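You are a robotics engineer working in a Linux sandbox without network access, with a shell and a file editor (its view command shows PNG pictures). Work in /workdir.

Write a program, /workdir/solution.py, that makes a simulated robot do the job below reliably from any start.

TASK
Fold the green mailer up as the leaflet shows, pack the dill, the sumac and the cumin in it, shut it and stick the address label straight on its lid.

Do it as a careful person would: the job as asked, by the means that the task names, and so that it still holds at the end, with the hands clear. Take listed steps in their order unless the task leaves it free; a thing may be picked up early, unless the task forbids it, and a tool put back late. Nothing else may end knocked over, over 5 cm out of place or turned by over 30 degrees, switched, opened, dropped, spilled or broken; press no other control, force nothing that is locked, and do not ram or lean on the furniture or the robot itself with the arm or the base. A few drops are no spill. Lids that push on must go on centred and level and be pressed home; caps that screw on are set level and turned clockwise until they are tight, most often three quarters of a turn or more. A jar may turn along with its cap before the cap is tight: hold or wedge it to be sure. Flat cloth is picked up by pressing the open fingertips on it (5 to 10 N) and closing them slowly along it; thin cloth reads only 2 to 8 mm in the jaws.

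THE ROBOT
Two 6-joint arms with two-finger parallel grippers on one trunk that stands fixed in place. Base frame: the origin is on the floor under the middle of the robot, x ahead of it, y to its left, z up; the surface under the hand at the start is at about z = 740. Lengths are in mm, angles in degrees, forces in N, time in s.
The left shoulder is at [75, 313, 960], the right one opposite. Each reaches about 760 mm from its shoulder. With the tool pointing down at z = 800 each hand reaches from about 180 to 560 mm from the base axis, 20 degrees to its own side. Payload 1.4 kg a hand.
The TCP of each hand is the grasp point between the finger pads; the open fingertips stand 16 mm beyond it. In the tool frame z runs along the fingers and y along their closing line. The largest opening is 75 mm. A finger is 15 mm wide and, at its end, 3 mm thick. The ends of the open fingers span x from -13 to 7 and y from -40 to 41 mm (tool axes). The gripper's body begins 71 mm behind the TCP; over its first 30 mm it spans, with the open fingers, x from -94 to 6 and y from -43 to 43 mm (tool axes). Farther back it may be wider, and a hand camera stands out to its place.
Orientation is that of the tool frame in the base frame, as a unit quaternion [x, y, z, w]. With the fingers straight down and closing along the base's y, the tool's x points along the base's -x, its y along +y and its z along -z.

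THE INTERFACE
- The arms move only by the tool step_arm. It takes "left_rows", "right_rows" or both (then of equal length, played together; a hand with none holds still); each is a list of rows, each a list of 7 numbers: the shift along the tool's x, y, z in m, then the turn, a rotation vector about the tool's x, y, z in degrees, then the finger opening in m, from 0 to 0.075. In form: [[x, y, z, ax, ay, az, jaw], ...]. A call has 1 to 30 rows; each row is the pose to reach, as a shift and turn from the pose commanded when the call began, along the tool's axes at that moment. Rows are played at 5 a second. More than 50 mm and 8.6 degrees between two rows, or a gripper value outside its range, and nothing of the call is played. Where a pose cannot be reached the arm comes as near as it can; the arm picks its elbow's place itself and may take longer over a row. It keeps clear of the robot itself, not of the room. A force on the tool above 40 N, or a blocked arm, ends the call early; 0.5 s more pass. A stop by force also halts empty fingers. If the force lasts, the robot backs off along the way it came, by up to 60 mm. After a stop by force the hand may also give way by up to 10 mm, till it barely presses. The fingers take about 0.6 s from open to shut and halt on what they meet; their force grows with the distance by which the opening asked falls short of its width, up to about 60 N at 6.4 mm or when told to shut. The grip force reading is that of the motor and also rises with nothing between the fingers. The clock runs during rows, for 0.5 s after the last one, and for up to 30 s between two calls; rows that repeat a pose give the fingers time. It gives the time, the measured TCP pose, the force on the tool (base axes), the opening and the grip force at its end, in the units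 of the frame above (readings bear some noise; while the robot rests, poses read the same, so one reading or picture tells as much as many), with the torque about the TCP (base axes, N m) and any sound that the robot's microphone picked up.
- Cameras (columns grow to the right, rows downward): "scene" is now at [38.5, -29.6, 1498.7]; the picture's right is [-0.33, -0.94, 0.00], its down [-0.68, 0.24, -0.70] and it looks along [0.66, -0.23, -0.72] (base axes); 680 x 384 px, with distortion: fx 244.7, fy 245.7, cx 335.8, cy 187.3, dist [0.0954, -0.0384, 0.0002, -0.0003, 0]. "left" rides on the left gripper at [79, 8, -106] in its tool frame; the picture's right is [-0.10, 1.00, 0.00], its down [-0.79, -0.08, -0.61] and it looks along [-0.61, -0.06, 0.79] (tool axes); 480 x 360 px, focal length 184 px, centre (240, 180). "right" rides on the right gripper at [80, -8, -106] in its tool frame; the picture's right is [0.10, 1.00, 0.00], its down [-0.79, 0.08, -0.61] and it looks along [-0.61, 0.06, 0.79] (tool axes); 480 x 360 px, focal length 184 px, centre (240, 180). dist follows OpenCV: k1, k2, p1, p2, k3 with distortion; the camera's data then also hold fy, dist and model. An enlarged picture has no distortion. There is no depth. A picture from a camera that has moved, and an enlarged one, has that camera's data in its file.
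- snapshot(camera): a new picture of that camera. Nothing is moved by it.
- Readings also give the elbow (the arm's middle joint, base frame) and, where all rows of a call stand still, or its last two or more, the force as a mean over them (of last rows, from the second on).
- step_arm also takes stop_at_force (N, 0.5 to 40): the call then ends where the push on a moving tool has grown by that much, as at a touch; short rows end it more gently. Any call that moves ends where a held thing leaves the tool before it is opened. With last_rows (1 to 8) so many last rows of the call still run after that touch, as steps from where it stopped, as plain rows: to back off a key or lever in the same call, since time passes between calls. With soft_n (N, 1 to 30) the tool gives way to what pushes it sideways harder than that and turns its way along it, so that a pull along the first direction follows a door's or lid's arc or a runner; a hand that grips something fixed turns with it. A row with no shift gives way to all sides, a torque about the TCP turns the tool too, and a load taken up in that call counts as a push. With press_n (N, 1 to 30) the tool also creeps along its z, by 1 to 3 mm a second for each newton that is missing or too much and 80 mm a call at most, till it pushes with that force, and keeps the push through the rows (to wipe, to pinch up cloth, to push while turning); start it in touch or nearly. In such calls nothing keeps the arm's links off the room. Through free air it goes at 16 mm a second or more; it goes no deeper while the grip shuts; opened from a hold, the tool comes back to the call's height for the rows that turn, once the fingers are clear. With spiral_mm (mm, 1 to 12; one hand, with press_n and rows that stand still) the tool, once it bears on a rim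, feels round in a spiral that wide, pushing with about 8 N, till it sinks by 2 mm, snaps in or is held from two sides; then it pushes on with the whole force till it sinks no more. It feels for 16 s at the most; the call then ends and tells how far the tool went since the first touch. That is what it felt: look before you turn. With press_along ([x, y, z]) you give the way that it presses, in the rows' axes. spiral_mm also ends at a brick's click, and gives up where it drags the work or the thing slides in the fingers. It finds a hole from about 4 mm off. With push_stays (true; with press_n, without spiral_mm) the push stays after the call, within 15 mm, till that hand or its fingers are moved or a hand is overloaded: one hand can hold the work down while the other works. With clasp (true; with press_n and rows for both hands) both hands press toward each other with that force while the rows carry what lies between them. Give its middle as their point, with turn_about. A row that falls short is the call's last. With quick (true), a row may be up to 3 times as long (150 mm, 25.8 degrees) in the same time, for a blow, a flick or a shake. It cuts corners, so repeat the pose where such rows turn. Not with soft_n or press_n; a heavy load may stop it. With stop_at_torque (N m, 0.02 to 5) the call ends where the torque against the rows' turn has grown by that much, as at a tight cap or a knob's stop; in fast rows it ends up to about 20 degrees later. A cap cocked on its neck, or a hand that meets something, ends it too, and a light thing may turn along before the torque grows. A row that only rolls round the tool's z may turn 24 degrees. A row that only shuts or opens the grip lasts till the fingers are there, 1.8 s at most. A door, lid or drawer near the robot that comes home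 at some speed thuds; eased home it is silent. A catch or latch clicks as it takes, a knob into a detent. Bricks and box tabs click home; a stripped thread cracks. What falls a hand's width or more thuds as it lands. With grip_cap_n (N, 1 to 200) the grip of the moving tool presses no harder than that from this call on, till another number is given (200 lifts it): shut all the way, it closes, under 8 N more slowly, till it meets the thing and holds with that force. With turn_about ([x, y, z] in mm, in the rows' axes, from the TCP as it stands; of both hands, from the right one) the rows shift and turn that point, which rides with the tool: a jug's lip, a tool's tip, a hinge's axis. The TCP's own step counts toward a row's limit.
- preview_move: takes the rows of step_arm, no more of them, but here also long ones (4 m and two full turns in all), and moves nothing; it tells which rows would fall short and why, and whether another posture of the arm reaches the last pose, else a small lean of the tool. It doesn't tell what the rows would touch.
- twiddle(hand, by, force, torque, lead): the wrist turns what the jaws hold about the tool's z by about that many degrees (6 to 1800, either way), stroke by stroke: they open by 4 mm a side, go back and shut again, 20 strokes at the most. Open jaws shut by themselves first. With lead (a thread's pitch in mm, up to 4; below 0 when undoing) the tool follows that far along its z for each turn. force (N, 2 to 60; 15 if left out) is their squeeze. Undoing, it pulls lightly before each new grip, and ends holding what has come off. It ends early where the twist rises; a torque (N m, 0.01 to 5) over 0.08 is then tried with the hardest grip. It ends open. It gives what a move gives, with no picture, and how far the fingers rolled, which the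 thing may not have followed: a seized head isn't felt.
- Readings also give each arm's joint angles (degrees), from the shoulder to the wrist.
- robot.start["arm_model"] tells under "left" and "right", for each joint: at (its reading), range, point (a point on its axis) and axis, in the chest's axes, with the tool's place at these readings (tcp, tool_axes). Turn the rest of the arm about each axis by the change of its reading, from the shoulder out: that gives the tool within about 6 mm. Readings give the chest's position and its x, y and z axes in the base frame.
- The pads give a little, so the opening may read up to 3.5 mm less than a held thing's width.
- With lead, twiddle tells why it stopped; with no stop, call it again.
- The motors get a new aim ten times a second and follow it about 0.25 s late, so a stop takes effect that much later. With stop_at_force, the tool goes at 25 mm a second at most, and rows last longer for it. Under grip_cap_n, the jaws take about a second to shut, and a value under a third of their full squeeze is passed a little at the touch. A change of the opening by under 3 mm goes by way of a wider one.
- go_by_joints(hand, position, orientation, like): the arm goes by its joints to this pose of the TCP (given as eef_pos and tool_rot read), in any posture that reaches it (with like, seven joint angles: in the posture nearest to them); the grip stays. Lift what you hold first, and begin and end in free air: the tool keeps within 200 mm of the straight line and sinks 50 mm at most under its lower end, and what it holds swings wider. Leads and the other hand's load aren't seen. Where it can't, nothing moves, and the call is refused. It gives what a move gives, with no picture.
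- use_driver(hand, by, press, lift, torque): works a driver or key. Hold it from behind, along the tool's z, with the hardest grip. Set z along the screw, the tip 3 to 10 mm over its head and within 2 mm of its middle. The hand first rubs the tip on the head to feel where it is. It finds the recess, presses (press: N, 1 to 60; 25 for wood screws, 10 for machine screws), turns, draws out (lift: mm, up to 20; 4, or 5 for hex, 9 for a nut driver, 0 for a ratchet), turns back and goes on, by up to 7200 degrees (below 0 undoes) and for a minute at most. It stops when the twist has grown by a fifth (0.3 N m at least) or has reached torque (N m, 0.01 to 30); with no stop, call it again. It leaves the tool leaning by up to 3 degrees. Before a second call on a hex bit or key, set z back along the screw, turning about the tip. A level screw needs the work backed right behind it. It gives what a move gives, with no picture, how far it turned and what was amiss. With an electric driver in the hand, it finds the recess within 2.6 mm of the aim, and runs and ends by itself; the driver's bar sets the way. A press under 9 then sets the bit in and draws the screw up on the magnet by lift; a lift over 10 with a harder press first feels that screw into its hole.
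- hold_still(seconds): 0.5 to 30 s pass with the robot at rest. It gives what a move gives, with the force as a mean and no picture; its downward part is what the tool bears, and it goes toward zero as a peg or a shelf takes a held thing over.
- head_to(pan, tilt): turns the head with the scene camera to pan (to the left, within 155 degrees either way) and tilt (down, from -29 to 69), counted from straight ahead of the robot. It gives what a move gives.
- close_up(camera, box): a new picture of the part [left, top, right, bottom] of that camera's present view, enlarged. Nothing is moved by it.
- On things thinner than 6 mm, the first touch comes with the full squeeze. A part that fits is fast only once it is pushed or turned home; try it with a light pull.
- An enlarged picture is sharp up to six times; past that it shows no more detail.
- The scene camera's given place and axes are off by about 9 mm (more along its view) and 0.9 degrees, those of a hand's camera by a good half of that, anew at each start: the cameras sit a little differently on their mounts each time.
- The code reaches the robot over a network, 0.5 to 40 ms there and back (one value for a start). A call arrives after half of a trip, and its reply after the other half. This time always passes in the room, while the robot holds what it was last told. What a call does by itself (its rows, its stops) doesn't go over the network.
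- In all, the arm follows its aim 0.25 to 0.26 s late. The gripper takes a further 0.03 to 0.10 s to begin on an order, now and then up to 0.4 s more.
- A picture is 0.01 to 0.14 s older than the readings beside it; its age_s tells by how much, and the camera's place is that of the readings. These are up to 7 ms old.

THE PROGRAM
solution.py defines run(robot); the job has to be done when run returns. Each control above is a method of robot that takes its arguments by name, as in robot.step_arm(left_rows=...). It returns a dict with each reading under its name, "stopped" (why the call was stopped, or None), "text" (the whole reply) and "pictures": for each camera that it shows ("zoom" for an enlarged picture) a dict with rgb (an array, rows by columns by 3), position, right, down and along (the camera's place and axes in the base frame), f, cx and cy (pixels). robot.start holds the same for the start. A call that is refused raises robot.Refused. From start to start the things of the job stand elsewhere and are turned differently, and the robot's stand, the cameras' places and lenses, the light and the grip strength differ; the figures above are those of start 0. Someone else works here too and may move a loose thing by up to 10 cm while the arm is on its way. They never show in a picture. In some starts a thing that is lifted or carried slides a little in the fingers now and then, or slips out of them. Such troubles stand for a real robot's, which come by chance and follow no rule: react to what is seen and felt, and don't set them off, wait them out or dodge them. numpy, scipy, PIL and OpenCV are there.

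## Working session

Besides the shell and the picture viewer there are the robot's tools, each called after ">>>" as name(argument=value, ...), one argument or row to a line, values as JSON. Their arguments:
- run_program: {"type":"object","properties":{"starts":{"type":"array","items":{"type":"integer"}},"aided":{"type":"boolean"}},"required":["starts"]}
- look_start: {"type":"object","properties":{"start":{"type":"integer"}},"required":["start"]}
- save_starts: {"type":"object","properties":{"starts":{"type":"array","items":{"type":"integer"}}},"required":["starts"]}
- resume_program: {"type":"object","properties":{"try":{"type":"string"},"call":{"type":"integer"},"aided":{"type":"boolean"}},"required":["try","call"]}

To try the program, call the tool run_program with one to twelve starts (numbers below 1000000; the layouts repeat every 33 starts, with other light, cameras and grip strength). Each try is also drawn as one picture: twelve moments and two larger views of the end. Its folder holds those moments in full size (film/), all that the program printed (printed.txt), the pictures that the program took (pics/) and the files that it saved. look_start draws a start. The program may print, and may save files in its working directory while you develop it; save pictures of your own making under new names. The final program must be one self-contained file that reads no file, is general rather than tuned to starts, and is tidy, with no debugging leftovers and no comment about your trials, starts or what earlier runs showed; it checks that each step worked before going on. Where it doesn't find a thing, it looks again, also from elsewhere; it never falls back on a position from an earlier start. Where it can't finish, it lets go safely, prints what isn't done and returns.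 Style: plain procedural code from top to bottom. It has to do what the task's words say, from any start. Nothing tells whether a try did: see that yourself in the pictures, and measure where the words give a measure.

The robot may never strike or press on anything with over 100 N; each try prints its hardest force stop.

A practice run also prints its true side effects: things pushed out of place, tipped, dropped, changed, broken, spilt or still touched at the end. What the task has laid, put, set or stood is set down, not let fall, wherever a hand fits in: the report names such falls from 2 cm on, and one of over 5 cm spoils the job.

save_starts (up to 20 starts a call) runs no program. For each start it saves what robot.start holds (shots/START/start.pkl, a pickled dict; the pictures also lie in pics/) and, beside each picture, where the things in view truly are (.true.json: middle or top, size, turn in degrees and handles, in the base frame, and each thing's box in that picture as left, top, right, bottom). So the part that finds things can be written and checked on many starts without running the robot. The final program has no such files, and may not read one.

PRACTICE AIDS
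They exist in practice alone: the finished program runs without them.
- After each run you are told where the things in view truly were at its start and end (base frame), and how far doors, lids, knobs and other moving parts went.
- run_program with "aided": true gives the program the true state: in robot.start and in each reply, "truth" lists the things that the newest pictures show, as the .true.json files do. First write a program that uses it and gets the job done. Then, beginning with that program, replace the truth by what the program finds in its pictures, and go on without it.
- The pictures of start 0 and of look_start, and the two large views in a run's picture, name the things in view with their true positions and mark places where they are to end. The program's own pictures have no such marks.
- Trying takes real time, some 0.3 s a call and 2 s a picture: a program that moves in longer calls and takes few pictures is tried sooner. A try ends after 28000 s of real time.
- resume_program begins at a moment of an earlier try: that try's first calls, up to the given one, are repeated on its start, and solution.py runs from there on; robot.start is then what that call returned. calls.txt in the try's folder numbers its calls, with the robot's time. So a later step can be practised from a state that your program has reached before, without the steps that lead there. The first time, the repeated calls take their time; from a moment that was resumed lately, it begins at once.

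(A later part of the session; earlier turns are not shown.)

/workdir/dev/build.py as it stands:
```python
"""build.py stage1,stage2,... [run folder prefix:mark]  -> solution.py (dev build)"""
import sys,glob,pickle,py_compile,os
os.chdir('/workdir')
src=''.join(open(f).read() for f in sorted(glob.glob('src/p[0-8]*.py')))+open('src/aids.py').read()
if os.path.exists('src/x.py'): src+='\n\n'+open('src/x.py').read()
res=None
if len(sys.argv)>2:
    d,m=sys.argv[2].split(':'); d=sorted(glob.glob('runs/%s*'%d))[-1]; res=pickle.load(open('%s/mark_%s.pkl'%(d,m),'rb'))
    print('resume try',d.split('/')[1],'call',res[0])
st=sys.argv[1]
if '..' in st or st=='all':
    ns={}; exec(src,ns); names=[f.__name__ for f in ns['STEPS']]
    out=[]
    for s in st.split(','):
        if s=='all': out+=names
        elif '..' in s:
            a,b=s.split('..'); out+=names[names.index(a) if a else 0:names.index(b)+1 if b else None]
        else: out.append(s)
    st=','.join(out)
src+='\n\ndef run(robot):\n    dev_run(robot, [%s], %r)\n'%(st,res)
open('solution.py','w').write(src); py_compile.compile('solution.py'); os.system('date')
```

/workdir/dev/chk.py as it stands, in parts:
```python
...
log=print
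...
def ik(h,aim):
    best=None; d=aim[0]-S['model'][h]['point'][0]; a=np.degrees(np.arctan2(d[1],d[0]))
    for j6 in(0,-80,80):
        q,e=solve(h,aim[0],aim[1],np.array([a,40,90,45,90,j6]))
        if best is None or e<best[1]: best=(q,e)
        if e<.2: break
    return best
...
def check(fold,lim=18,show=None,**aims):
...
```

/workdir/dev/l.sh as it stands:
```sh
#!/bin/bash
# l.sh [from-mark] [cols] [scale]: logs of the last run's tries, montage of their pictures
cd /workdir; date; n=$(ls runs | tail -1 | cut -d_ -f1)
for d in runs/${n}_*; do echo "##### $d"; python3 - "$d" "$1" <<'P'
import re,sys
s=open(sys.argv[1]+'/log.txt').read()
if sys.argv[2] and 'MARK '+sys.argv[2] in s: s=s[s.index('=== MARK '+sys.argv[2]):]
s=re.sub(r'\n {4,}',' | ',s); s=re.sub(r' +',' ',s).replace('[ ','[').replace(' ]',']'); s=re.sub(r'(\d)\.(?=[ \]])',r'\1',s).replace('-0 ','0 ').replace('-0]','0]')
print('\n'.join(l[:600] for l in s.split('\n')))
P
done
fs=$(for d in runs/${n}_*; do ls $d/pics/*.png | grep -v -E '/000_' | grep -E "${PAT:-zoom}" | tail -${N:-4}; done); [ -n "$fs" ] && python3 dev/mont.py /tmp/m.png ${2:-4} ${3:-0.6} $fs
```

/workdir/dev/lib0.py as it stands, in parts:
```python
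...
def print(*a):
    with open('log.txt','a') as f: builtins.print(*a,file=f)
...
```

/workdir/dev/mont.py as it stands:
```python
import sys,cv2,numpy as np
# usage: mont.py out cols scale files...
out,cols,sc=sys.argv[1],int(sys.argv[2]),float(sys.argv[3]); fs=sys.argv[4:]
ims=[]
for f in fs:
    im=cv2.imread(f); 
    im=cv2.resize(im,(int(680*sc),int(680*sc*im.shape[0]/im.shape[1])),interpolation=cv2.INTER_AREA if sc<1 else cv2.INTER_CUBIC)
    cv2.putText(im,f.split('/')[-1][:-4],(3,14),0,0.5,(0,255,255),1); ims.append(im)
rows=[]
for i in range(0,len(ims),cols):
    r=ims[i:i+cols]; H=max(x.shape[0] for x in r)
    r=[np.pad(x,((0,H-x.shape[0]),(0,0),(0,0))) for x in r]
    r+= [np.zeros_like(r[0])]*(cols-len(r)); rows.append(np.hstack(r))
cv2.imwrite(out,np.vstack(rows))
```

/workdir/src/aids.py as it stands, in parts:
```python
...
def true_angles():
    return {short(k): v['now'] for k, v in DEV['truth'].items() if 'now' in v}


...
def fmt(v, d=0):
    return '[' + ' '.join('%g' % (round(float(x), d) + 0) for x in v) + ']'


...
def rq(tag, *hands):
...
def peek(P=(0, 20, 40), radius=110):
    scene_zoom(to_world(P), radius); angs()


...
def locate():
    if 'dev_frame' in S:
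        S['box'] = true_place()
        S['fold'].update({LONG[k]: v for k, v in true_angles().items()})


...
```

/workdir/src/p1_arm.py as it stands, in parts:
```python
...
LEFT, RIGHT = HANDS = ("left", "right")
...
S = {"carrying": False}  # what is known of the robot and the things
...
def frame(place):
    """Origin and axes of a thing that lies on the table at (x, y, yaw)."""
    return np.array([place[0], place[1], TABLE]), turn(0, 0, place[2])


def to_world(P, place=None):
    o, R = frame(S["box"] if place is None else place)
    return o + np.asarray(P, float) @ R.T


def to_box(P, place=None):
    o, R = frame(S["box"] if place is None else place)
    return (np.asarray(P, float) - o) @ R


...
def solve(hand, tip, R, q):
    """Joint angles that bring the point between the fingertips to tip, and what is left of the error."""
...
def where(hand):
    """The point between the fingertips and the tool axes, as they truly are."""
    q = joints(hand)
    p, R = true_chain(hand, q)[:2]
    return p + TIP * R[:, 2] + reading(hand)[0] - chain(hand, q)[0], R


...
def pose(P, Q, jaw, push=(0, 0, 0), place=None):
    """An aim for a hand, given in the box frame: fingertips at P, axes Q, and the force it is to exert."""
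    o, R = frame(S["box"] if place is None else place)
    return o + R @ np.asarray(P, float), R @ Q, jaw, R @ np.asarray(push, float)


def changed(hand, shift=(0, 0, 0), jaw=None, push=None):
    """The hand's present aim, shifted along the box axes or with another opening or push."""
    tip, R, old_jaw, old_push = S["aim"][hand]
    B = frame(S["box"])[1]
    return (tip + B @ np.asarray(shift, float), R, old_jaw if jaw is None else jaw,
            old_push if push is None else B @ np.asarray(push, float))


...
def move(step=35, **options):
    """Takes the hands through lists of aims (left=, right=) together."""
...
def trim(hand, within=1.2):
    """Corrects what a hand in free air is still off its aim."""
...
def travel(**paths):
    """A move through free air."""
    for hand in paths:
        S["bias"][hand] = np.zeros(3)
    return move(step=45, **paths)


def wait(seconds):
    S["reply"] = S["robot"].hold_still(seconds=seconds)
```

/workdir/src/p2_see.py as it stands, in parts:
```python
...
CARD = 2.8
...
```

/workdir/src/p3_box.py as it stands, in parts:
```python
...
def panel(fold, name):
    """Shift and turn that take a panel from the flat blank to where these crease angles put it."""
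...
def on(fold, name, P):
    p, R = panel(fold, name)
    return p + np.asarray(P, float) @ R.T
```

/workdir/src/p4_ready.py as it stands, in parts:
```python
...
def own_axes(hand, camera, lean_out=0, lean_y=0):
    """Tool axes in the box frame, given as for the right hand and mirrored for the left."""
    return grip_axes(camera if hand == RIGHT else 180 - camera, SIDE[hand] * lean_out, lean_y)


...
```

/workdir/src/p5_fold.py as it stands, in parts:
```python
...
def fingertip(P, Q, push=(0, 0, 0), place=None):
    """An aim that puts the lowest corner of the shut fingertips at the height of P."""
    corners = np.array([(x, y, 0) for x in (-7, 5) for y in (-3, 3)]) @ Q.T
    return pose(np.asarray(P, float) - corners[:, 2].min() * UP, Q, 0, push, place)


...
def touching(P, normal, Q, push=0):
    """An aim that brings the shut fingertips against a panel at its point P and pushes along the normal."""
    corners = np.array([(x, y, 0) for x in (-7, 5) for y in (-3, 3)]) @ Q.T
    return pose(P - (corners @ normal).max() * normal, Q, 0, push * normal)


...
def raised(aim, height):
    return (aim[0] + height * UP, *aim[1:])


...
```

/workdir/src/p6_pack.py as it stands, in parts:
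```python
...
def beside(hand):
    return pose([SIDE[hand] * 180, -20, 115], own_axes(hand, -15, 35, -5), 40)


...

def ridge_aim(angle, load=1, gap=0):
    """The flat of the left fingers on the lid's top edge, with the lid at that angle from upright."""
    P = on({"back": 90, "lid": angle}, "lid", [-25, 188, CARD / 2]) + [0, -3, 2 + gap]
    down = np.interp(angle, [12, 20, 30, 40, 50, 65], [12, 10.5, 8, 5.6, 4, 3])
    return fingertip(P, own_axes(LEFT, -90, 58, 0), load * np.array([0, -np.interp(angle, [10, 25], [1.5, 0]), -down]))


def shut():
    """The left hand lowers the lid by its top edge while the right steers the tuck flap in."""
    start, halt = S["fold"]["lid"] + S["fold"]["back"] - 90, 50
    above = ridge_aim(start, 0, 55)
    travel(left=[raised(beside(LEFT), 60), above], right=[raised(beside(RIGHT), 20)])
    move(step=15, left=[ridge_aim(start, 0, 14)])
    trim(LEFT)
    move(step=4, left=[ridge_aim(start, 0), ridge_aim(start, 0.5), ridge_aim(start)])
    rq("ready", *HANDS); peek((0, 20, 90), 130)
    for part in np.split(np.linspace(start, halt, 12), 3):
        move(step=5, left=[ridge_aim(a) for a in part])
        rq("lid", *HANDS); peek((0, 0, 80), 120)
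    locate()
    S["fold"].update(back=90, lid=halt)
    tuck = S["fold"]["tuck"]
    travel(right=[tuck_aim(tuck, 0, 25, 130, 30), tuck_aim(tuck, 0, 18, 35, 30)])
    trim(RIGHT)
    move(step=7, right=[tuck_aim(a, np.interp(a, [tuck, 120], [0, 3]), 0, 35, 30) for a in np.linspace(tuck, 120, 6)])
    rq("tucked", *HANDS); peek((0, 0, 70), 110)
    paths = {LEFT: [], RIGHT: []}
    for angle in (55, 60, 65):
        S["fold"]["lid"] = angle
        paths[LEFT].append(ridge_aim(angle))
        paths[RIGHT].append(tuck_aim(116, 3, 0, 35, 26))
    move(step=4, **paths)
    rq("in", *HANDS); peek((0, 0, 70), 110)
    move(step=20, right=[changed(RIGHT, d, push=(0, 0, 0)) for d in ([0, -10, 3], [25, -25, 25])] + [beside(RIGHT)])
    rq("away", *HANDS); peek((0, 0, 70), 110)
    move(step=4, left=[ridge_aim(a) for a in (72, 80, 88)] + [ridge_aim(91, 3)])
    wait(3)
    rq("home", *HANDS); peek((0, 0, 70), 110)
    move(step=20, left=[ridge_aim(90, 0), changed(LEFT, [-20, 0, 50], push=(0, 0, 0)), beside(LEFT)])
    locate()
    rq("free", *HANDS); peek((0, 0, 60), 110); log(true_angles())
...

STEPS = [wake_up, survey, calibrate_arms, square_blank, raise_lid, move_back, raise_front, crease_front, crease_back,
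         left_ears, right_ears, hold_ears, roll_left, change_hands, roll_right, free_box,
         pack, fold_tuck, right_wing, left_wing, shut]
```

View /tmp/m.png

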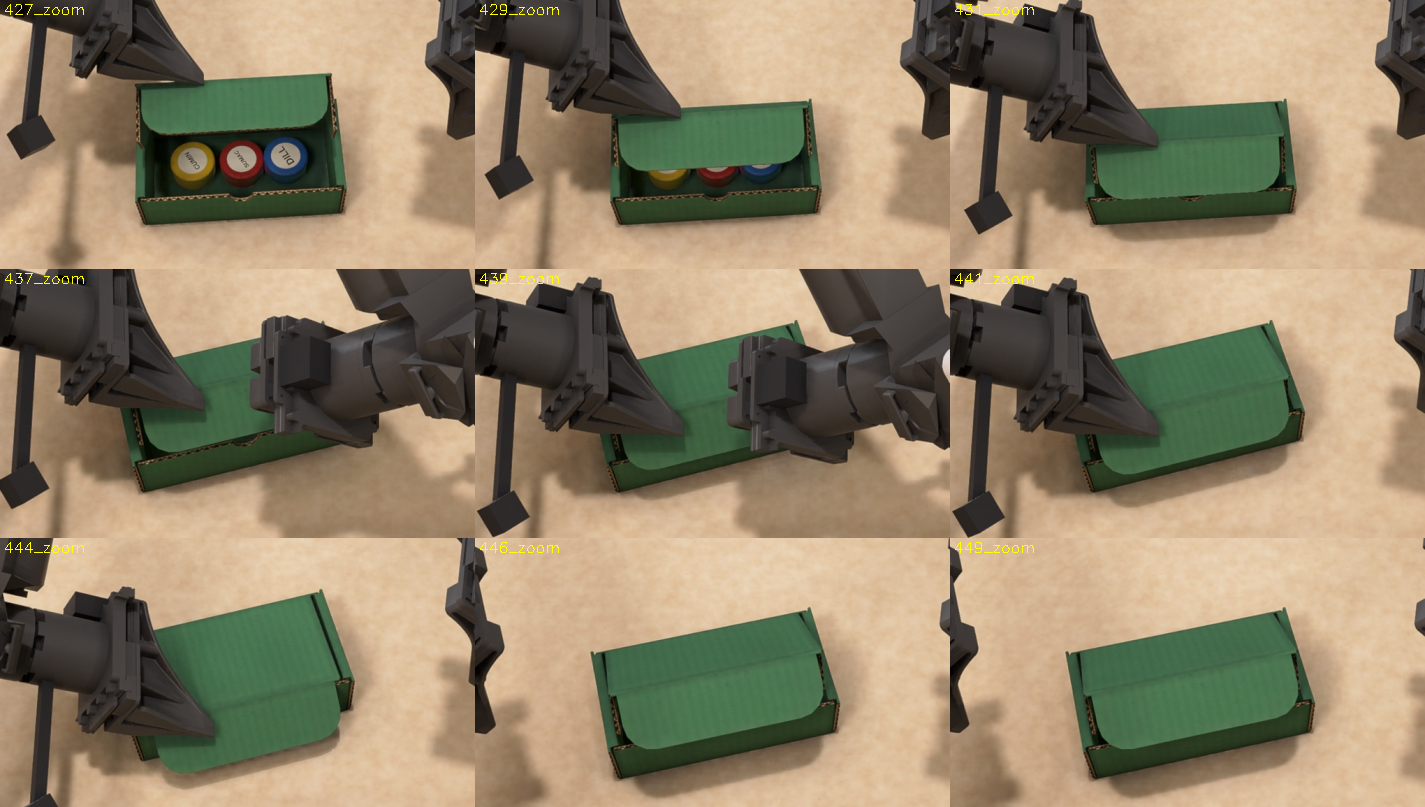

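```bash
cd /workdir && cat dev/chk.py && cat /tmp/c6.py && grep -n MARK runs/053_start27/log.txt
```

```text
"""offline checks with the real code base: exec this file"""
import sys,pickle,glob,builtins
sys.path.insert(0,'/workdir/dev')
import geo
for f in sorted(glob.glob('/workdir/src/p[0-8]*.py'))+['/workdir/src/aids.py']: exec(open(f).read())
log=print
def note_miss(*a): pass
_st=pickle.load(open('/workdir/shots/27/start.pkl','rb'))
S.update(reply=_st,model={h:arm_model(_st,h) for h in HANDS},cal={h:np.r_[np.zeros(18),.4,0,0] for h in HANDS},box=np.array([372,20,-90.]),fold={},edge=np.array([270,0.]))
SHORT={v:k for k,v in LONG.items()}
def ik(h,aim):
    best=None; d=aim[0]-S['model'][h]['point'][0]; a=np.degrees(np.arctan2(d[1],d[0]))
    for j6 in(0,-80,80):
        q,e=solve(h,aim[0],aim[1],np.array([a,40,90,45,90,j6]))
        if best is None or e<best[1]: best=(q,e)
        if e<.2: break
    return best
def caps(h,q):
    P,Q,p,ax=true_chain(h,q); w=P+Q@[-44,0,-110]; s=np.sign((p[5]-p[4])@ax[4]) or 1
    return [('fore',p[2],p[3],38),('wrist',p[3],p[4],45),('yawm',p[4]-ax[4]*30,p[4]+ax[4]*80*s,35),('roll',p[5],w,34),('camc',P+Q@[-20,0,-125],P+Q@[88,0,-118],24),('bodyc',P+Q@[-70,0,-90],P+Q@[-20,0,-90],40)]
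def segpts(a,b): return a+np.linspace(0,1,10)[:,None]*(b-a)
def cardpts(A):
    out={}
    for k,(p,R) in geo.panel_poses(A).items():
        V=geo.BP[k][::2]; out[k]=p+np.vstack([segpts(a,b) for a in V for b in V])@R.T
    return out
def check(fold,lim=18,show=None,**aims):
    A={SHORT.get(k,k):v for k,v in fold.items()}; B=frame(S['box'])[1]
    H={h[0].upper():(to_box(a[0]),B.T@a[1],a[2]) for h,a in aims.items()}
    D=geo.dists(A,H,lim); seen={}
    for x,a,b in D: seen.setdefault((a[0],a[1:4] in('tip',),b[0] if b[0] in 'LR' else b),'%s-%s %.0f'%(a,b,x))
    out=list(seen.values()); C={}; CP=cardpts(A)
    for h,a in aims.items():
        q,e=ik(h,a); C[h]=caps(h,q)
        if e>1: out.append('%s IK %.0f %s'%(h,e,q.round(0)))
        for n,u,v,r in C[h]:
            P=segpts(u,v); g=np.linalg.norm(np.maximum(np.c_[P[:,0]-160,np.abs(P[:,1])-440,P[:,2]-880],0),axis=1).min()-r
            if g<12: out.append('%s-platform %.0f'%(h[0]+n,g))
            if n in('camc','bodyc'): continue
            g=min((np.linalg.norm(to_box(P)[:,None]-V,axis=2).min()-r,k) for k,V in CP.items())
            if g[0]<lim+12: out.append('%s-%s %.0f'%(h[0]+n,g[1],g[0]))
    if len(C)==2:
        g=min((np.linalg.norm(segpts(a[1],a[2])[:,None]-segpts(b[1],b[2]),axis=2).min()-a[3]-b[3],a[0],b[0]) for a in C[LEFT] for b in C[RIGHT])
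        if g[0]<40: out.append('arms %.0f %s %s'%g)
    if show is not None: show.append(geo.draw(A,H))
    return ', '.join(out)
exec(open('/workdir/dev/chk.py').read())
F={'back':90,'front':87,'lid':0,'tuck':70}
for h in HANDS: F.update({h+' outer':90,h+' top':82,h+' inner':98,h+' back ear':90,h+' front ear':90,h+' wing':87})
S['fold']=F
for box in ([415,40,-90],[372,-40,-90]):
  S['box']=np.array(box,float)
  print(ik(LEFT,ridge_aim(-5,0,55)),ik(LEFT,ridge_aim(90)))
  for lid,t in ((0,90),(50,70),(50,120),(65,116),(90,90)):
    F.update(lid=lid,tuck=t); print(lid,t,check(F,lim=8,left=ridge_aim(lid),right=tuck_aim(t,0,0,35,26 if lid>60 else 30) if 0<lid<80 else beside(RIGHT)))
28:=== MARK fold_tuck 306 t491
59:=== MARK right_wing 338 t524
79:=== MARK left_wing 368 t555
104:=== MARK shut 397 t603
```

```bash
cd /workdir && python3 - <<'E'
s=open('src/p6_pack.py').read()
a=s.index('def ridge_aim'); b=s.index('STEPS = [')
new='''def ridge_aim(angle, load=1, gap=0):
    """The flat of the right fingers on the lid's top edge, with the lid at that angle from upright."""
    P = on({"back": 90, "lid": angle}, "lid", [10, 188, CARD / 2]) + [-25, -3, 2 + gap]
    down = np.interp(angle, [12, 20, 30, 40, 50, 65], [10, 9, 7, 5, 3.5, 2.5])
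    return fingertip(P, own_axes(RIGHT, -90, 58, 0), load * np.array([0, -np.interp(angle, [10, 25], [1.5, 0]), -down]))


def lid_angle():
    return S["fold"]["lid"] + S["fold"]["back"] - 90


def lower_lid():
    """Bends the lid down by its top edge, so that it stays half shut."""
    start, peak = lid_angle(), 82
    travel(right=[raised(beside(RIGHT), 60), ridge_aim(start, 0, 55)])
    move(step=15, right=[ridge_aim(start, 0, 14)])
    trim(RIGHT)
    move(step=4, right=[ridge_aim(start, 0), ridge_aim(start, 0.5), ridge_aim(start)])
    rq("ready", RIGHT); peek((0, 20, 90), 130)
    move(step=6, right=[ridge_aim(a) for a in np.linspace(start, peak, 14)])
    wait(3)
    rq("lid", RIGHT); peek((0, 0, 80), 120)
    move(step=12, right=[ridge_aim(a, 0) for a in (peak, 60, 40)] + [ridge_aim(40, 0, 15)])
    travel(right=[changed(RIGHT, [120, -30, 10])])
    locate()
    rq("let", RIGHT); peek((0, 0, 80), 120)


def backstop(push=0, gap=0, lift=0):
    """The edges of the open left fingers against the back wall."""
    return pose([0, 53 + gap, 30 + lift], own_axes(LEFT, -90, 28, 0), 60, [0, -push, 0])


def steer_aim(lid, tuck, push=0, gap=0, x=5):
    fold = {"back": 90, "lid": lid, "tuck": tuck}
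    aim = touching(on(fold, "tuck", [x, 188 + 31, -gap]), panel(fold, "tuck")[1][:, 2], own_axes(RIGHT, 0, 50, -12))
    return (*aim[:3], frame(S["box"])[1] @ [0, push, -np.interp(lid, [50, 70], [0, 1])])


def steer_tuck():
    """With the left hand behind the mailer, the right pushes the tuck flap in and leads it down behind the front wall."""
    lid, tuck = lid_angle(), S["fold"]["tuck"]
    travel(left=[raised(beside(LEFT), 50), backstop(0, 20, 90), backstop(0, 14, 20)], right=[steer_aim(lid, tuck, 0, 22, 60), steer_aim(lid, tuck, 0, 16)])
    move(step=8, left=[backstop(0, 2)])
    trim(LEFT)
    trim(RIGHT)
    rq("ready", *HANDS); peek((0, 0, 70), 110)
    push = 0
    for lid_goal, tuck_goal in ((lid, 85), (50, 100), (50, 112), (52, 118), (52, 118), (60, 118), (68, 117)):
        behind = to_box(where(LEFT)[0])[1] - 53
        push = max(push, 0.09 * (tuck_goal - tuck))
        aim = steer_aim(lid_goal, tuck_goal, push)
        aim = (aim[0] + frame(S["box"])[1] @ [0, behind / 2, 0], *aim[1:])
        move(step=5, left=[backstop(push)], right=[aim, aim])
        short = to_box(where(LEFT)[0])[1] - 53 - to_box(where(RIGHT)[0])[1] + to_box(steer_aim(lid_goal, tuck_goal)[0])[1]
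        rq("steer %.1f %.1f" % (push, short), *HANDS); peek((0, 0, 70), 110)
        push = np.clip(push + 0.12 * short, 0, 9)
    move(step=6, left=[backstop(0, 2)], right=[steer_aim(68, 100)])
    move(step=25, left=[backstop(0, 14, 20), backstop(0, 20, 90), raised(beside(LEFT), 50)], right=[changed(RIGHT, d, push=(0, 0, 0)) for d in ([0, -12, 8], [60, -25, 50])])
    locate()
    rq("away", *HANDS); peek((0, 0, 70), 110)


def press_home():
    start = lid_angle()
    travel(right=[ridge_aim(start, 0, 40), ridge_aim(start, 0, 12)])
    move(step=4, right=[ridge_aim(a) for a in np.linspace(start, 88, 4)] + [ridge_aim(91, 3)])
    rq("home", RIGHT); peek((0, 0, 70), 110)
    wait(3)
    move(step=20, right=[ridge_aim(90, 0), changed(RIGHT, [20, 0, 50], push=(0, 0, 0)), beside(RIGHT)])
    locate()
    rq("free", RIGHT); peek((0, 0, 60), 110); log(true_angles())
    wait(20); peek((0, 0, 60), 110); log(true_angles())


'''
s=s[:a]+new+s[b:].replace('left_wing, shut]','left_wing, lower_lid, steer_tuck, press_home]')
open('src/p6_pack.py','w').write(s)
E
cat > /tmp/c7.py <<'E'
exec(open('/workdir/dev/chk.py').read())
F={'back':90,'front':87,'lid':0,'tuck':70}
for h in HANDS: F.update({h+' outer':90,h+' top':82,h+' inner':98,h+' back ear':90,h+' front ear':90,h+' wing':87})
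S['fold']=F
for box in ([415,40,-90],[372,-40,-90],[430,60,-90]):
  S['box']=np.array(box,float)
  print([ik(RIGHT,a)[1].round() for a in (ridge_aim(-5,0,55),ridge_aim(90))],[ik(LEFT,a)[1].round() for a in (backstop(0,20,90),backstop())])
  for lid,t in ((45,70),(50,118),(68,117)):
    F.update(lid=lid,tuck=t); print(lid,t,check(F,lim=14,left=backstop(),right=steer_aim(lid,t)))
E
python3 /tmp/c7.py
```

```text
[np.float64(0.0), np.float64(0.0)] [np.float64(0.0), np.float64(0.0)]
45 70 Rtipm-tuck -0, Lfinp-bw 0, Ltipm-bw 0, Lfinp-lid 0, Ltipm-lid 0, Lcam-tuck 11, Lfinp-lwg 12, Ltipp-base 12
50 118 Rtipm-tuck 0, Lfinp-bw 0, Ltipm-bw 0, Lfinp-lid 1, Ltipm-lid 1, Rfinm-tuck 5, Rfinm-lid 6, Rtipm-lid 11, Ltipp-base 12, Lfinp-lwg 12
68 117 Rfinm-tuck -5, Rfinm-lid -4, Rtipm-tuck 0, Lfinp-bw 0, Ltipm-bw 0, Lfinp-lid 1, Ltipm-lid 1, Rtipm-lid 2, Rtipp-fw 6, Ltipp-base 12, Lfinp-lwg 13, Rfinp-fw 14
[np.float64(0.0), np.float64(0.0)] [np.float64(0.0), np.float64(0.0)]
45 70 Rtipm-tuck -0, Lfinp-bw 0, Ltipm-bw 0, Lfinp-lid 0, Ltipm-lid 0, Lcam-tuck 11, Lfinp-lwg 12, Ltipp-base 12
50 118 Rtipm-tuck 0, Lfinp-bw 0, Ltipm-bw 0, Lfinp-lid 1, Ltipm-lid 1, Rfinm-tuck 5, Rfinm-lid 6, Rtipm-lid 11, Ltipp-base 12, Lfinp-lwg 12
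68 117 Rfinm-tuck -5, Rfinm-lid -4, Rtipm-tuck 0, Lfinp-bw 0, Ltipm-bw 0, Lfinp-lid 1, Ltipm-lid 1, Rtipm-lid 2, Rtipp-fw 6, Ltipp-base 12, Lfinp-lwg 13, Rfinp-fw 14
[np.float64(0.0), np.float64(0.0)] [np.float64(0.0), np.float64(0.0)]
45 70 Rtipm-tuck -0, Lfinp-bw 0, Ltipm-bw 0, Lfinp-lid 0, Ltipm-lid 0, Lcam-tuck 11, Lfinp-lwg 12, Ltipp-base 12
50 118 Rtipm-tuck 0, Lfinp-bw 0, Ltipm-bw 0, Lfinp-lid 1, Ltipm-lid 1, Rfinm-tuck 5, Rfinm-lid 6, Rtipm-lid 11, Ltipp-base 12, Lfinp-lwg 12
68 117 Rfinm-tuck -5, Rfinm-lid -4, Rtipm-tuck 0, Lfinp-bw 0, Ltipm-bw 0, Lfinp-lid 1, Ltipm-lid 1, Rtipm-lid 2, Rtipp-fw 6, Ltipp-base 12, Lfinp-lwg 13, Rfinp-fw 14
```

```bash
cd /workdir && for ly in 20 28; do sed -i "s/own_axes(RIGHT, 0, 50, -[0-9]*))/own_axes(RIGHT, 0, 50, -$ly))/" src/p6_pack.py; python3 /tmp/c7.py | cut -c1-250 | grep -v '^45'; done
```

```text
[np.float64(0.0), np.float64(0.0)] [np.float64(0.0), np.float64(0.0)]
50 118 Rtipm-tuck 0, Lfinp-bw 0, Ltipm-bw 0, Lfinp-lid 1, Ltipm-lid 1, Rfinm-tuck 8, Ltipp-base 12, Rfinm-lid 12, Lfinp-lwg 12, Rtipm-lid 13
68 117 Rtipm-tuck 0, Lfinp-bw 0, Ltipm-bw 0, Lfinp-lid 1, Ltipm-lid 1, Rfinm-tuck 2, Rfinm-lid 2, Rtipm-lid 5, Rtipp-fw 5, Ltipp-base 12, Rfinp-fw 12, Lfinp-lwg 13
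[np.float64(0.0), np.float64(0.0)] [np.float64(0.0), np.float64(0.0)]
50 118 Rtipm-tuck 0, Lfinp-bw 0, Ltipm-bw 0, Lfinp-lid 1, Ltipm-lid 1, Rfinm-tuck 8, Ltipp-base 12, Rfinm-lid 12, Lfinp-lwg 12, Rtipm-lid 13
68 117 Rtipm-tuck 0, Lfinp-bw 0, Ltipm-bw 0, Lfinp-lid 1, Ltipm-lid 1, Rfinm-tuck 2, Rfinm-lid 2, Rtipm-lid 5, Rtipp-fw 5, Ltipp-base 12, Rfinp-fw 12, Lfinp-lwg 13
[np.float64(0.0), np.float64(0.0)] [np.float64(0.0), np.float64(0.0)]
50 118 Rtipm-tuck 0, Lfinp-bw 0, Ltipm-bw 0, Lfinp-lid 1, Ltipm-lid 1, Rfinm-tuck 8, Ltipp-base 12, Rfinm-lid 12, Lfinp-lwg 12, Rtipm-lid 13
68 117 Rtipm-tuck 0, Lfinp-bw 0, Ltipm-bw 0, Lfinp-lid 1, Ltipm-lid 1, Rfinm-tuck 2, Rfinm-lid 2, Rtipm-lid 5, Rtipp-fw 5, Ltipp-base 12, Rfinp-fw 12, Lfinp-lwg 13
[np.float64(0.0), np.float64(0.0)] [np.float64(0.0), np.float64(0.0)]
50 118 Rtipm-tuck 0, Lfinp-bw 0, Ltipm-bw 0, Lfinp-lid 1, Ltipm-lid 1, Rfinm-tuck 11, Ltipp-base 12, Lfinp-lwg 12
68 117 Rtipm-tuck 0, Lfinp-bw 0, Ltipm-bw 0, Lfinp-lid 1, Ltipm-lid 1, Rtipp-fw 4, Rfinm-tuck 7, Rtipm-lid 8, Rfinm-lid 9, Rfinp-fw 11, Ltipp-base 12, Lfinp-lwg 13
[np.float64(0.0), np.float64(0.0)] [np.float64(0.0), np.float64(0.0)]
50 118 Rtipm-tuck 0, Lfinp-bw 0, Ltipm-bw 0, Lfinp-lid 1, Ltipm-lid 1, Rfinm-tuck 11, Ltipp-base 12, Lfinp-lwg 12
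68 117 Rtipm-tuck 0, Lfinp-bw 0, Ltipm-bw 0, Lfinp-lid 1, Ltipm-lid 1, Rtipp-fw 4, Rfinm-tuck 7, Rtipm-lid 8, Rfinm-lid 9, Rfinp-fw 11, Ltipp-base 12, Lfinp-lwg 13
[np.float64(0.0), np.float64(0.0)] [np.float64(0.0), np.float64(0.0)]
50 118 Rtipm-tuck 0, Lfinp-bw 0, Ltipm-bw 0, Lfinp-lid 1, Ltipm-lid 1, Rfinm-tuck 11, Ltipp-base 12, Lfinp-lwg 12
68 117 Rtipm-tuck 0, Lfinp-bw 0, Ltipm-bw 0, Lfinp-lid 1, Ltipm-lid 1, Rtipp-fw 4, Rfinm-tuck 7, Rtipm-lid 8, Rfinm-lid 9, Rfinp-fw 11, Ltipp-base 12, Lfinp-lwg 13
```

```bash
cd /workdir && sed -i "s/own_axes(RIGHT, 0, 50, -[0-9]*))/own_axes(RIGHT, 0, 50, -25))/" src/p6_pack.py; python3 dev/build.py lower_lid.. 053_start27:left_wing
```

```text
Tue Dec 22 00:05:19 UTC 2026
resume try 053_start27 call 368
```

>>> resume_program(
  try="053_start27",
  call=368,
  aided=true,
)

```text
start 27: the program ran to its end; ended at 645 s after 43 calls; force stops 0; side effects: none; picture: runs/054_start27/film.png
truly, at the start (base frame, mm): green mailer middle [412.0, 40.0, 741.0], turned -95.0 degrees; dill middle [583.0, 469.0, 759.0], turned 109.0 degrees; green mailer inside top [416.0, 40.0, 743.0], turned -95.0 degrees; sumac middle [503.0, 441.0, 759.0], turned 109.0 degrees; cumin middle [422.0, 414.0, 759.0], turned 109.0 degrees; address label middle [474.0, -328.0, 815.0], turned -94.0 degrees; label feeder middle [521.0, -331.0, 777.0], turned -94.0 degrees; green mailer right inner wall middle [397.0, -138.0, 741.0], turned to 0.0 degrees (shut 90.0, open 0.0); green mailer right wall top middle [399.0, -109.0, 741.0], turned to -0.0 degrees (shut 90.0, open 0.0); white parcel board middle [503.0, 441.0, 744.0], turned 109.0 degrees; green mailer right outer wall middle [402.0, -79.0, 741.0], turned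 to -0.0 degrees (shut 90.0, open 0.0); green mailer right front ear middle [332.0, -63.0, 741.0], turned to -0.0 degrees (shut 90.0, open 0.0); green mailer right back ear middle [474.0, -75.0, 741.0], turned to 0.0 degrees (shut 90.0, open 0.0)
truly, at the end (base frame, mm): green mailer middle [385.0, 27.0, 741.0], turned -79.0 degrees; dill middle [398.0, -15.0, 754.0], turned 41.0 degrees; green mailer inside top [389.0, 27.0, 743.0], turned -79.0 degrees; sumac middle [390.0, 27.0, 754.0], turned 41.0 degrees; cumin middle [382.0, 74.0, 754.0], turned 42.0 degrees; address label middle [474.0, -328.0, 815.0], turned -94.0 degrees; green mailer right lid wing middle [414.0, -71.0, 823.0], turned to -4.9 degrees (shut 90.0, open 0.0); green mailer right wall top middle [402.0, -62.0, 794.0], turned to 94.6 degrees (shut 90.0, open 0.0); green mailer right front ear middle [376.0, -67.0, 766.0], turned to 89.4 degrees (shut 90.0, open 0.0); green mailer left lid wing middle [377.0, 128.0, 823.0], turned to -4.4 degrees (shut 90.0, open 0.0); green mailer right outer wall middle [403.0, -65.0, 768.0], turned to 89.5 degrees (shut 90.0, open 0.0); green mailer right inner wall middle [401.0, -58.0, 768.0], turned to 84.6 degrees (shut 90.0, open 0.0); green mailer left wall top middle [369.0, 115.0, 794.0], turned to 94.9 degrees (shut 90.0, open 0.0); green mailer tuck flap middle [339.0, 18.0, 841.0], turned to 59.6 degrees (shut 90.0, open 0.0); green mailer left outer wall middle [368.0, 118.0, 768.0], turned to 89.5 degrees (shut 90.0, open 0.0); green mailer left inner wall middle [370.0, 111.0, 768.0], turned to 84.3 degrees (shut 90.0, open 0.0)
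truly, parts that move: green mailer right inner wall turns from 90 (shut) to 0 (open) degrees: 0 at the start, 0 to 98.7 on the way, 84.6 at the end; green mailer right wall top turns from 90 (shut) to 0 (open) degrees: -0 at the start, -0 to 94.6 on the way, 94.6 at the end; green mailer right outer wall turns from 90 (shut) to 0 (open) degrees: -0 at the start, -0 to 89.5 on the way, 89.5 at the end; green mailer right front ear turns from 90 (shut) to 0 (open) degrees: -0 at the start, -0 to 89.4 on the way, 89.4 at the end; green mailer right back ear turns from 90 (shut) to 0 (open) degrees: 0 at the start, 0 to 0 on the way, 0 at the end; green mailer left wall top turns from 90 (shut) to 0 (open) degrees: 82.3 at the start, 82.2 to 94.9 on the way, 94.9 at the end; green mailer left outer wall turns from 90 (shut) to 0 (open) degrees: 89.4 at the start, 89.4 to 89.5 on the way, 89.5 at the end; green mailer left lid wing turns from 90 (shut) to 0 (open) degrees: 0.1 at the start, -23.8 to 69.9 on the way, -4.4 at the end
```

```bash
cd /workdir && N=15 dev/l.sh "" 5 0.45 | sed 's/op2\.[0-9] g5[0-9]//g' | cut -c1-260
```

```text
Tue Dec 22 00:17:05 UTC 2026
##### runs/054_start27
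#373 t566 ready R[-14 42 144] e[1 -5 -4] F[0 0 10] | riw=99 rwt=80 row=90 rfe=89 rbe=89 liw=97 lwt=82 lfe=89 low=90 lbe=89 bw=91 fw=90 lwg=26 lid=3 rwg=32 tuck=72 box[402 31 -86]
#376 t576 lid R[-15 -46 71] e[0 -1 0] F[0 -1 4] | rwt=95 liw=84 lwt=95 lwg=-19 lid=80
#379 t580 let R[102 -42 154] e[-2 2 2] F[1 4 -1] | riw=85 lwg=-4 lid=46 rwg=-5
=== MARK lower_lid 380 t580
#385 t591 ready L[1 57 31] e[1 2 1] F[1 5 -1] op60.2 g0 R[6 -56 119] e[1 1 0] F[0 -1 2]
#387 t593 steer 1.3 -5.3 L[1 54 30] e[1 1 0] F[2 6 -2] op60.2 g0 R[2 -39 103] e[-3 4 6] F[2 -4 2] | lid=55 off[0 2 1] | off[0 2 1]
#389 t595 steer 2.6 -7.7 L[1 53 30] e[1 0 0] F[0 0 -1] op60.2 g0 R[0 -34 98] e[-5 7 11] F[0 -1 4] r[3 2 0] | lid=64
#391 t596 steer 3.7 -20.8 L[-1 46 29] e[-1 -7 -1] F[1 4 -1] op60.4 g0 R[2 -23 96] e[-3 13 12] F[2 -2 2] r[4 2 -1] | lid=60 box[395 31 -84] off[0 -7 2] | off[0 -7 2]
#393 t597 steer 4.2 -22.5 L[-2 42 29] e[-2 -11 -1] F[0 1 -1] op60.4 g0 R[2 -22 93] e[-3 16 14] F[1 1 3] r[5 2 -1] | box[392 31 -84] off[0 -10 2] | off[0 -10 2]
#395 t598 steer 4.2 -23.0 L[-2 42 29] e[-2 -11 -1] F[1 1 -1] op60.1 g0 R[2 -22 94] e[-3 17 15] F[-2 2 0] r[5 2 -1] | off[0 -10 2] | off[0 -10 2]
#397 t599 steer 4.2 -24.7 L[-2 42 29] e[-2 -11 -1] F[1 1 -2] op60.1 g0 R[2 -23 84] e[-3 19 16] F[1 0 4] r[6 2 -2] | lid=67 rwg=-9 off[0 -11 3] | off[0 -11 3]
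#399 t601 steer 4.1 -24.5 L[-2 42 29] e[-2 -11 -1] F[-1 -2 0] op60.1 g0 R[2 -25 73] e[-3 19 17] F[0 1 6] r[6 2 -2] | lid=78 rwg=-18 off[0 -11 3] | off[0 -11 3]
#402 t606 away L[-184 -5 162] e[-2 -8 -3] F[0 4 1] op40.2 g0 R[61 -65 104] e[1 -3 -4] F[-2 3 -2] | lid=46 rwg=-5 tuck=70 box[388 29 -83]
=== MARK steer_tuck 403 t606
#405 t616 home R[-17 -44 61] e[-2 1 4] F[4 -2 13] | lwg=-24 lid=85 tuck=45
#408 t624 free R[169 -41 117] e[-2 -5 2] F[-1 3 0] op40.0 g0 | lwg=-4 tuck=60 box[393 23 -79]
{'riw': 84.6, 'rwt': 94.6, 'row': 89.5, 'rfe': 89.4, 'rbe': 89.3, 'liw': 84.3, 'lwt': 94.9, 'lfe': 89.4, 'low': 89.5, 'lbe': 89.3, 'bw': 91.5, 'fw': 89.9, 'lwg': -4.4, 'lid': 85.3, 'rwg': -4.9, 'tuck': 59.6}
{'riw': 84.6, 'rwt': 94.6, 'row': 89.5, 'rfe': 89.4, 'rbe': 89.3, 'liw': 84.3, 'lwt': 94.9, 'lfe': 89.4, 'low': 89.5, 'lbe': 89.3, 'bw': 91.5, 'fw': 89.9, 'lwg': -4.4, 'lid': 85.3, 'rwg': -4.9, 'tuck': 59.6}
=== MARK press_home 411 t645
```

View /tmp/m.png

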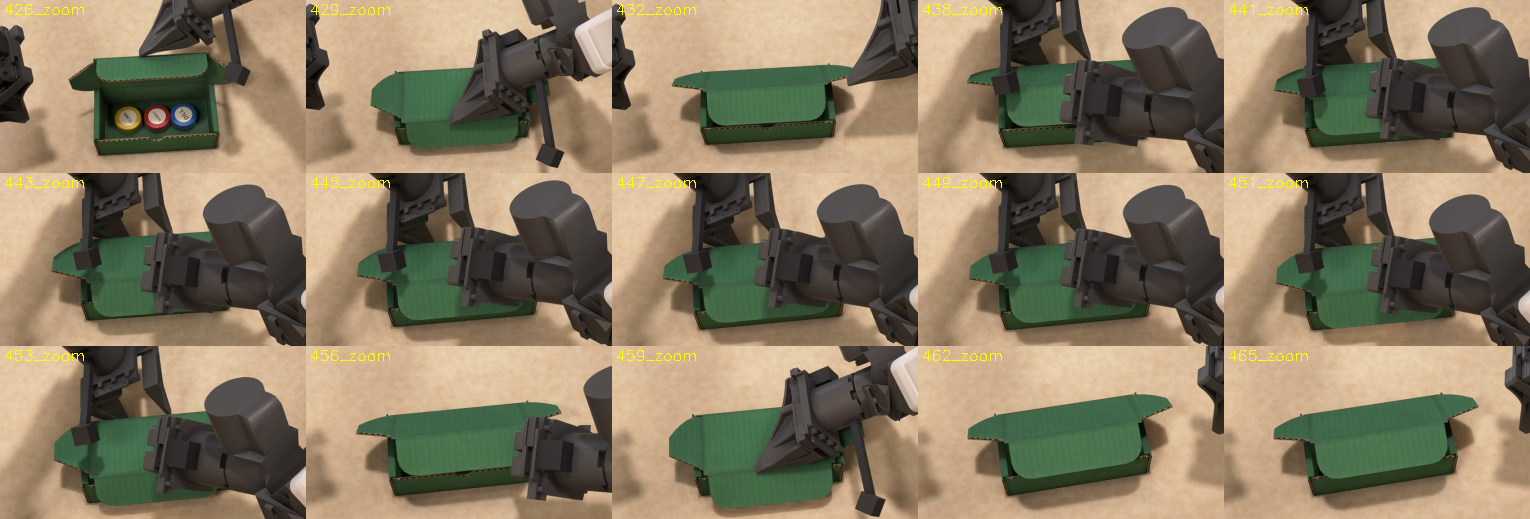

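```bash
cd /workdir && ls runs/054_start27 runs/054_start27/film; sed -n '318,340p' runs/054_start27/calls.txt | cut -c1-200; echo; sed -n '318,340p' runs/053_start27/calls.txt | cut -c1-200; sed -n '/MARK fold_tuck/,/MARK right_wing/p' runs/053_start27/log.txt | cut -c1-200
```

```text
runs/054_start27:
calls.txt
film
film.png
log.txt
mark_lower_lid.pkl
mark_press_home.pkl
mark_steer_tuck.pkl
pics
printed.txt
solution.py

runs/054_start27/film:
00_456s.png
01_481s.png
02_481s.png
03_507s.png
04_534s.png
05_534s.png
06_563s.png
07_563s.png
08_593s.png
09_645s.png
10_645s.png
11_645s.png
318 505.4 s step_arm
319 505.5 s close_up
320 506.6 s step_arm
321 506.7 s close_up
322 507.9 s step_arm
323 507.9 s close_up
324 508.9 s step_arm
325 508.9 s close_up
326 510.7 s step_arm
327 510.7 s close_up
328 512.0 s step_arm
329 512.0 s close_up
330 513.2 s step_arm
331 513.2 s close_up
332 516.8 s hold_still
333 516.8 s close_up
334 518.0 s step_arm
335 520.7 s step_arm
336 522.7 s step_arm
337 524.4 s step_arm
338 524.5 s close_up
339 526.6 s step_arm
340 527.9 s step_arm

318 504.9 s step_arm
319 505.0 s close_up
320 506.2 s step_arm
321 506.2 s close_up
322 507.4 s step_arm
323 507.5 s close_up
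324 508.4 s step_arm
325 508.4 s close_up
326 510.2 s step_arm
327 510.3 s close_up
328 511.6 s step_arm
329 511.6 s close_up
330 512.8 s step_arm
331 512.9 s close_up
332 516.4 s hold_still
333 516.5 s close_up
334 517.6 s step_arm
335 520.0 s step_arm
336 521.8 s step_arm
337 523.6 s step_arm
338 523.6 s close_up
339 525.3 s step_arm
340 526.5 s step_arm
=== MARK fold_tuck 306 t491
#311 t498 hold L[-27 -48 30] e[-2 0 -3] F[3 3 3] op2.7 g58
      fw=89 lid=-1
#315 t502 behind L[-27 -49 31] e[-2 -1 -2] F[-3 -1 1] op2.7 g58 R[117 66 99] e[0 0 0] F[1 6 -1]
#316 t504 bend 14 3.0 L[-28 -51 30] e[-3 -3 -3] F[0 1 5] op2.7 g58 R[113 30 101] e[1 -2 0] F[2 7 -1]
      rwg=15 off[-1 -3 -1]
      lid=4 off[-1 -3 -1]
#318 t505 bend 28 2.7 L[-28 -51 30] e[-3 -3 -3] F[0 0 6] op2.7 g58 R[111 21 100] e[0 0 0] F[2 6 -1]
      bw=91 rwg=32 off[-1 -3 -1]
      off[-1 -3 -1]
#320 t506 bend 48 2.4 L[-28 -51 30] e[-3 -3 -3] F[0 0 6] op2.7 g58 R[106 10 99] e[0 -3 0] F[2 5 -1]
      rwg=51 off[-1 -3 -1]
      off[-1 -3 -1]
#322 t507 bend 66 1.7 L[-28 -51 30] e[-3 -3 -3] F[1 2 4] op2.7 g58 R[96 6 99] e[0 -2 1] F[2 5 -1]
      rwg=71 off[-1 -3 -1]
      off[-1 -3 -1]
#324 t508 bend 78 1.5 L[-28 -51 30] e[-3 -3 -3] F[1 1 5] op2.7 g58 R[89 6 98] e[0 -2 1] F[2 -1 3]
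      rwg=82 off[-1 -3 -1]
      off[-1 -3 -1]
#326 t510 wing L[-28 -51 30] e[-3 -3 -3] F[0 2 5] op2.7 g58 R[83 28 96] e[-1 -5 1] F[2 -1 2] op44.4 g0
      rwg=92 off[-1 -3 -1]
      off[-1 -3 -1]
#328 t512 wing L[-28 -51 30] e[-3 -3 -3] F[-1 1 5] op2.7 g58 R[67 30 92] e[-1 -3 2] F[3 -1 2] op33.4 g1
      lid=-1 rwg=123 off[-1 -3 -1]
      off[-1 -3 -1]
#330 t513 wing L[-28 -51 30] e[-3 -3 -3] F[1 1 5] op2.7 g58 R[52 35 90] e[-1 -2 1] F[2 -5 2] op21.9 g0
      rwg=152 off[-1 -3 -1]
      off[-1 -3 -1]
      off[-1 -3 -1]
#337 t524 let L[-106 -52 111] e[-3 -5 -2] F[2 3 0] op39.8 g0 R[181 -16 116] e[0 -2 1] F[1 3 0] op40.4 g0
      bw=90 rwg=87
=== MARK right_wing 338 t524
```

View /workdir/runs/054_start27/film.png

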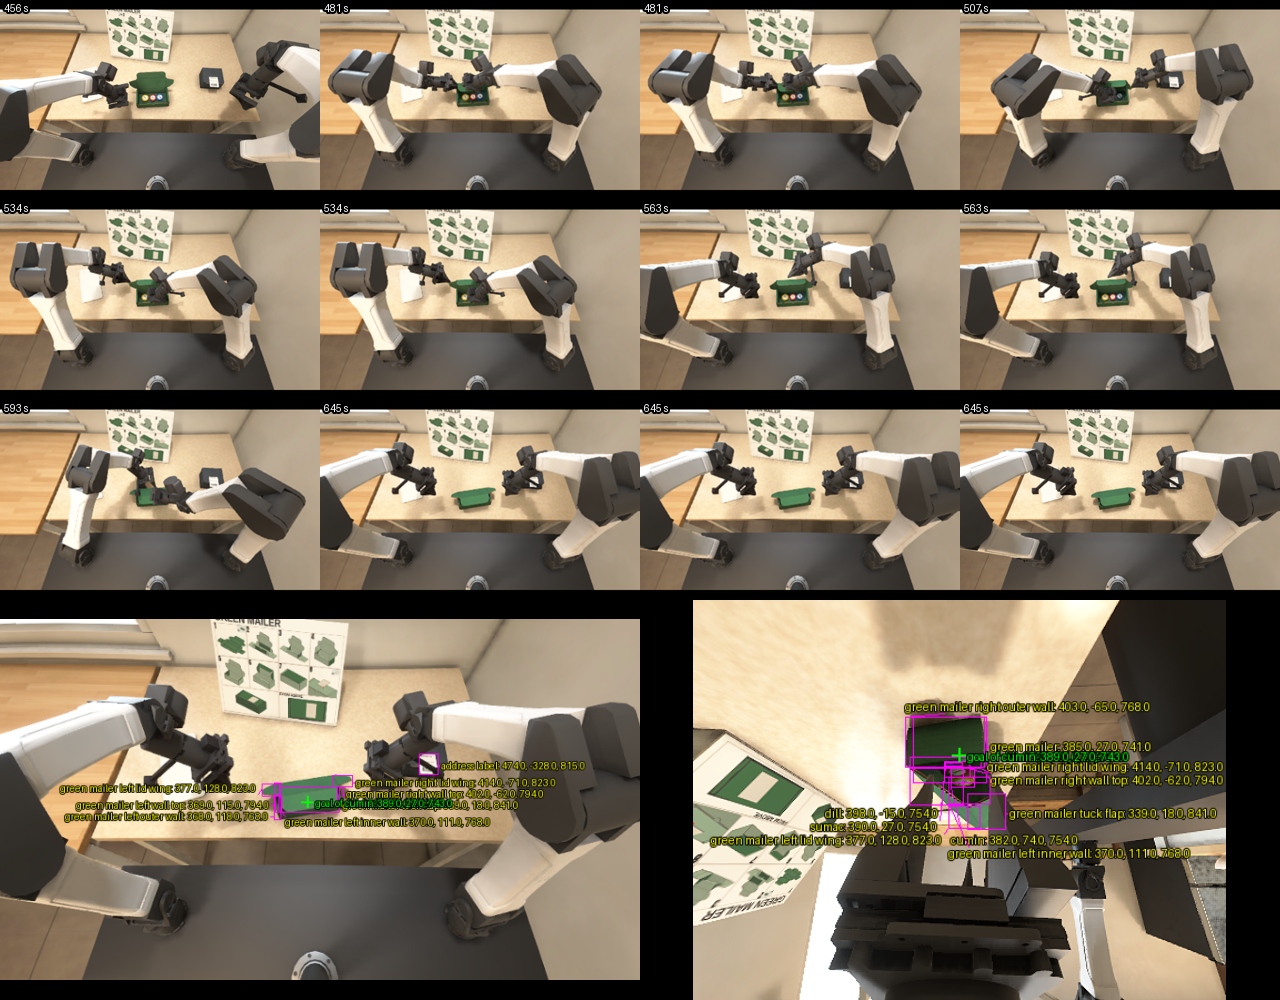

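```bash
cd /workdir && python3 - <<'E'
s=open('src/p6_pack.py').read()
a=s.index('def steer_aim'); b=s.index('def press_home')
new='''def steer_aim(lid, tuck, gap=0, x=5):
    """The right fingertips on the tuck flap, pushing as hard as its crease and the lid's spring back."""
    fold, rest = {"back": 90, "lid": lid, "tuck": tuck}, S["fold"]
    P = on(fold, "tuck", [x, 188 + np.interp(lid, [54, 70], [37, 33]), -gap])
    arms = [P - on(fold, "lid", [x, y, CARD / 2]) for y in (99, 188)]
    push = np.linalg.solve([(-z, y) for _, y, z in arms], [4.5 * (lid - lid_angle()), 2.6 * (tuck - rest["tuck"])])
    aim = touching(P, panel(fold, "tuck")[1][:, 2], own_axes(RIGHT, 0, 50, -25))
    return (*aim[:3], frame(S["box"])[1] @ np.r_[0, push])


def steer_tuck():
    """With the left hand behind the mailer, the right pushes the tuck flap in and leads it down behind the front wall."""
    lid, tuck = lid_angle(), S["fold"]["tuck"]
    travel(left=[raised(beside(LEFT), 50), backstop(0, 20, 90), backstop(0, 14, 20)], right=[steer_aim(lid, tuck, 22, 60), steer_aim(lid, tuck, 12)])
    move(step=8, left=[backstop(0, 2)])
    trim(LEFT)
    trim(RIGHT)
    rq("ready", *HANDS); peek((0, 0, 70), 110)
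    more, half = {hand: np.zeros(3) for hand in HANDS}, min(lid + 10, 53)
    way = [(half, t) for t in np.linspace(tuck + 10, 116, 5)] + [(half, 118), (58, 118), (64, 118), (70, 116), (73, 114)]
    for lid_goal, tuck_goal in way:
        aims = {RIGHT: steer_aim(lid_goal, tuck_goal)}
        aims[LEFT] = backstop(max(0, aims[RIGHT][3] @ frame(S["box"])[1][:, 1] - 0.5))
        move(step=5, **{hand: [(*aim[:3], aim[3] + more[hand])] * 2 for hand, aim in aims.items()})
        rq("steer %s %s" % (fmt(to_box(aims[RIGHT][3] + to_world([0, 0, 0])), 1), fmt(more[RIGHT], 1)), *HANDS); peek((0, 0, 70), 110)
        for hand, aim in aims.items():
            more[hand] = np.clip(more[hand] + 0.17 * (aim[0] - where(hand)[0]), -3, 3)
    S["fold"]["lid"] = 73
    move(step=6, left=[backstop(0, 2)], right=[changed(RIGHT, [0, -3, 0], push=(0, 0, -1))])
    move(step=25, left=[backstop(0, 14, 20), backstop(0, 20, 90), raised(beside(LEFT), 50)], right=[changed(RIGHT, d, push=(0, 0, 0)) for d in ([5, -12, 12], [60, -25, 50])])
    locate()
    rq("away", *HANDS); peek((0, 0, 70), 110)


'''
s=s[:a]+new+s[b:]
s=s.replace("start, peak = lid_angle(), 82","start, peak = lid_angle(), 78")
open('src/p6_pack.py','w').write(s)
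E
python3 dev/build.py fold_tuck.. 046_start27:pack
```

```text
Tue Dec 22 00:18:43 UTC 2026
resume try 046_start27 call 273
```

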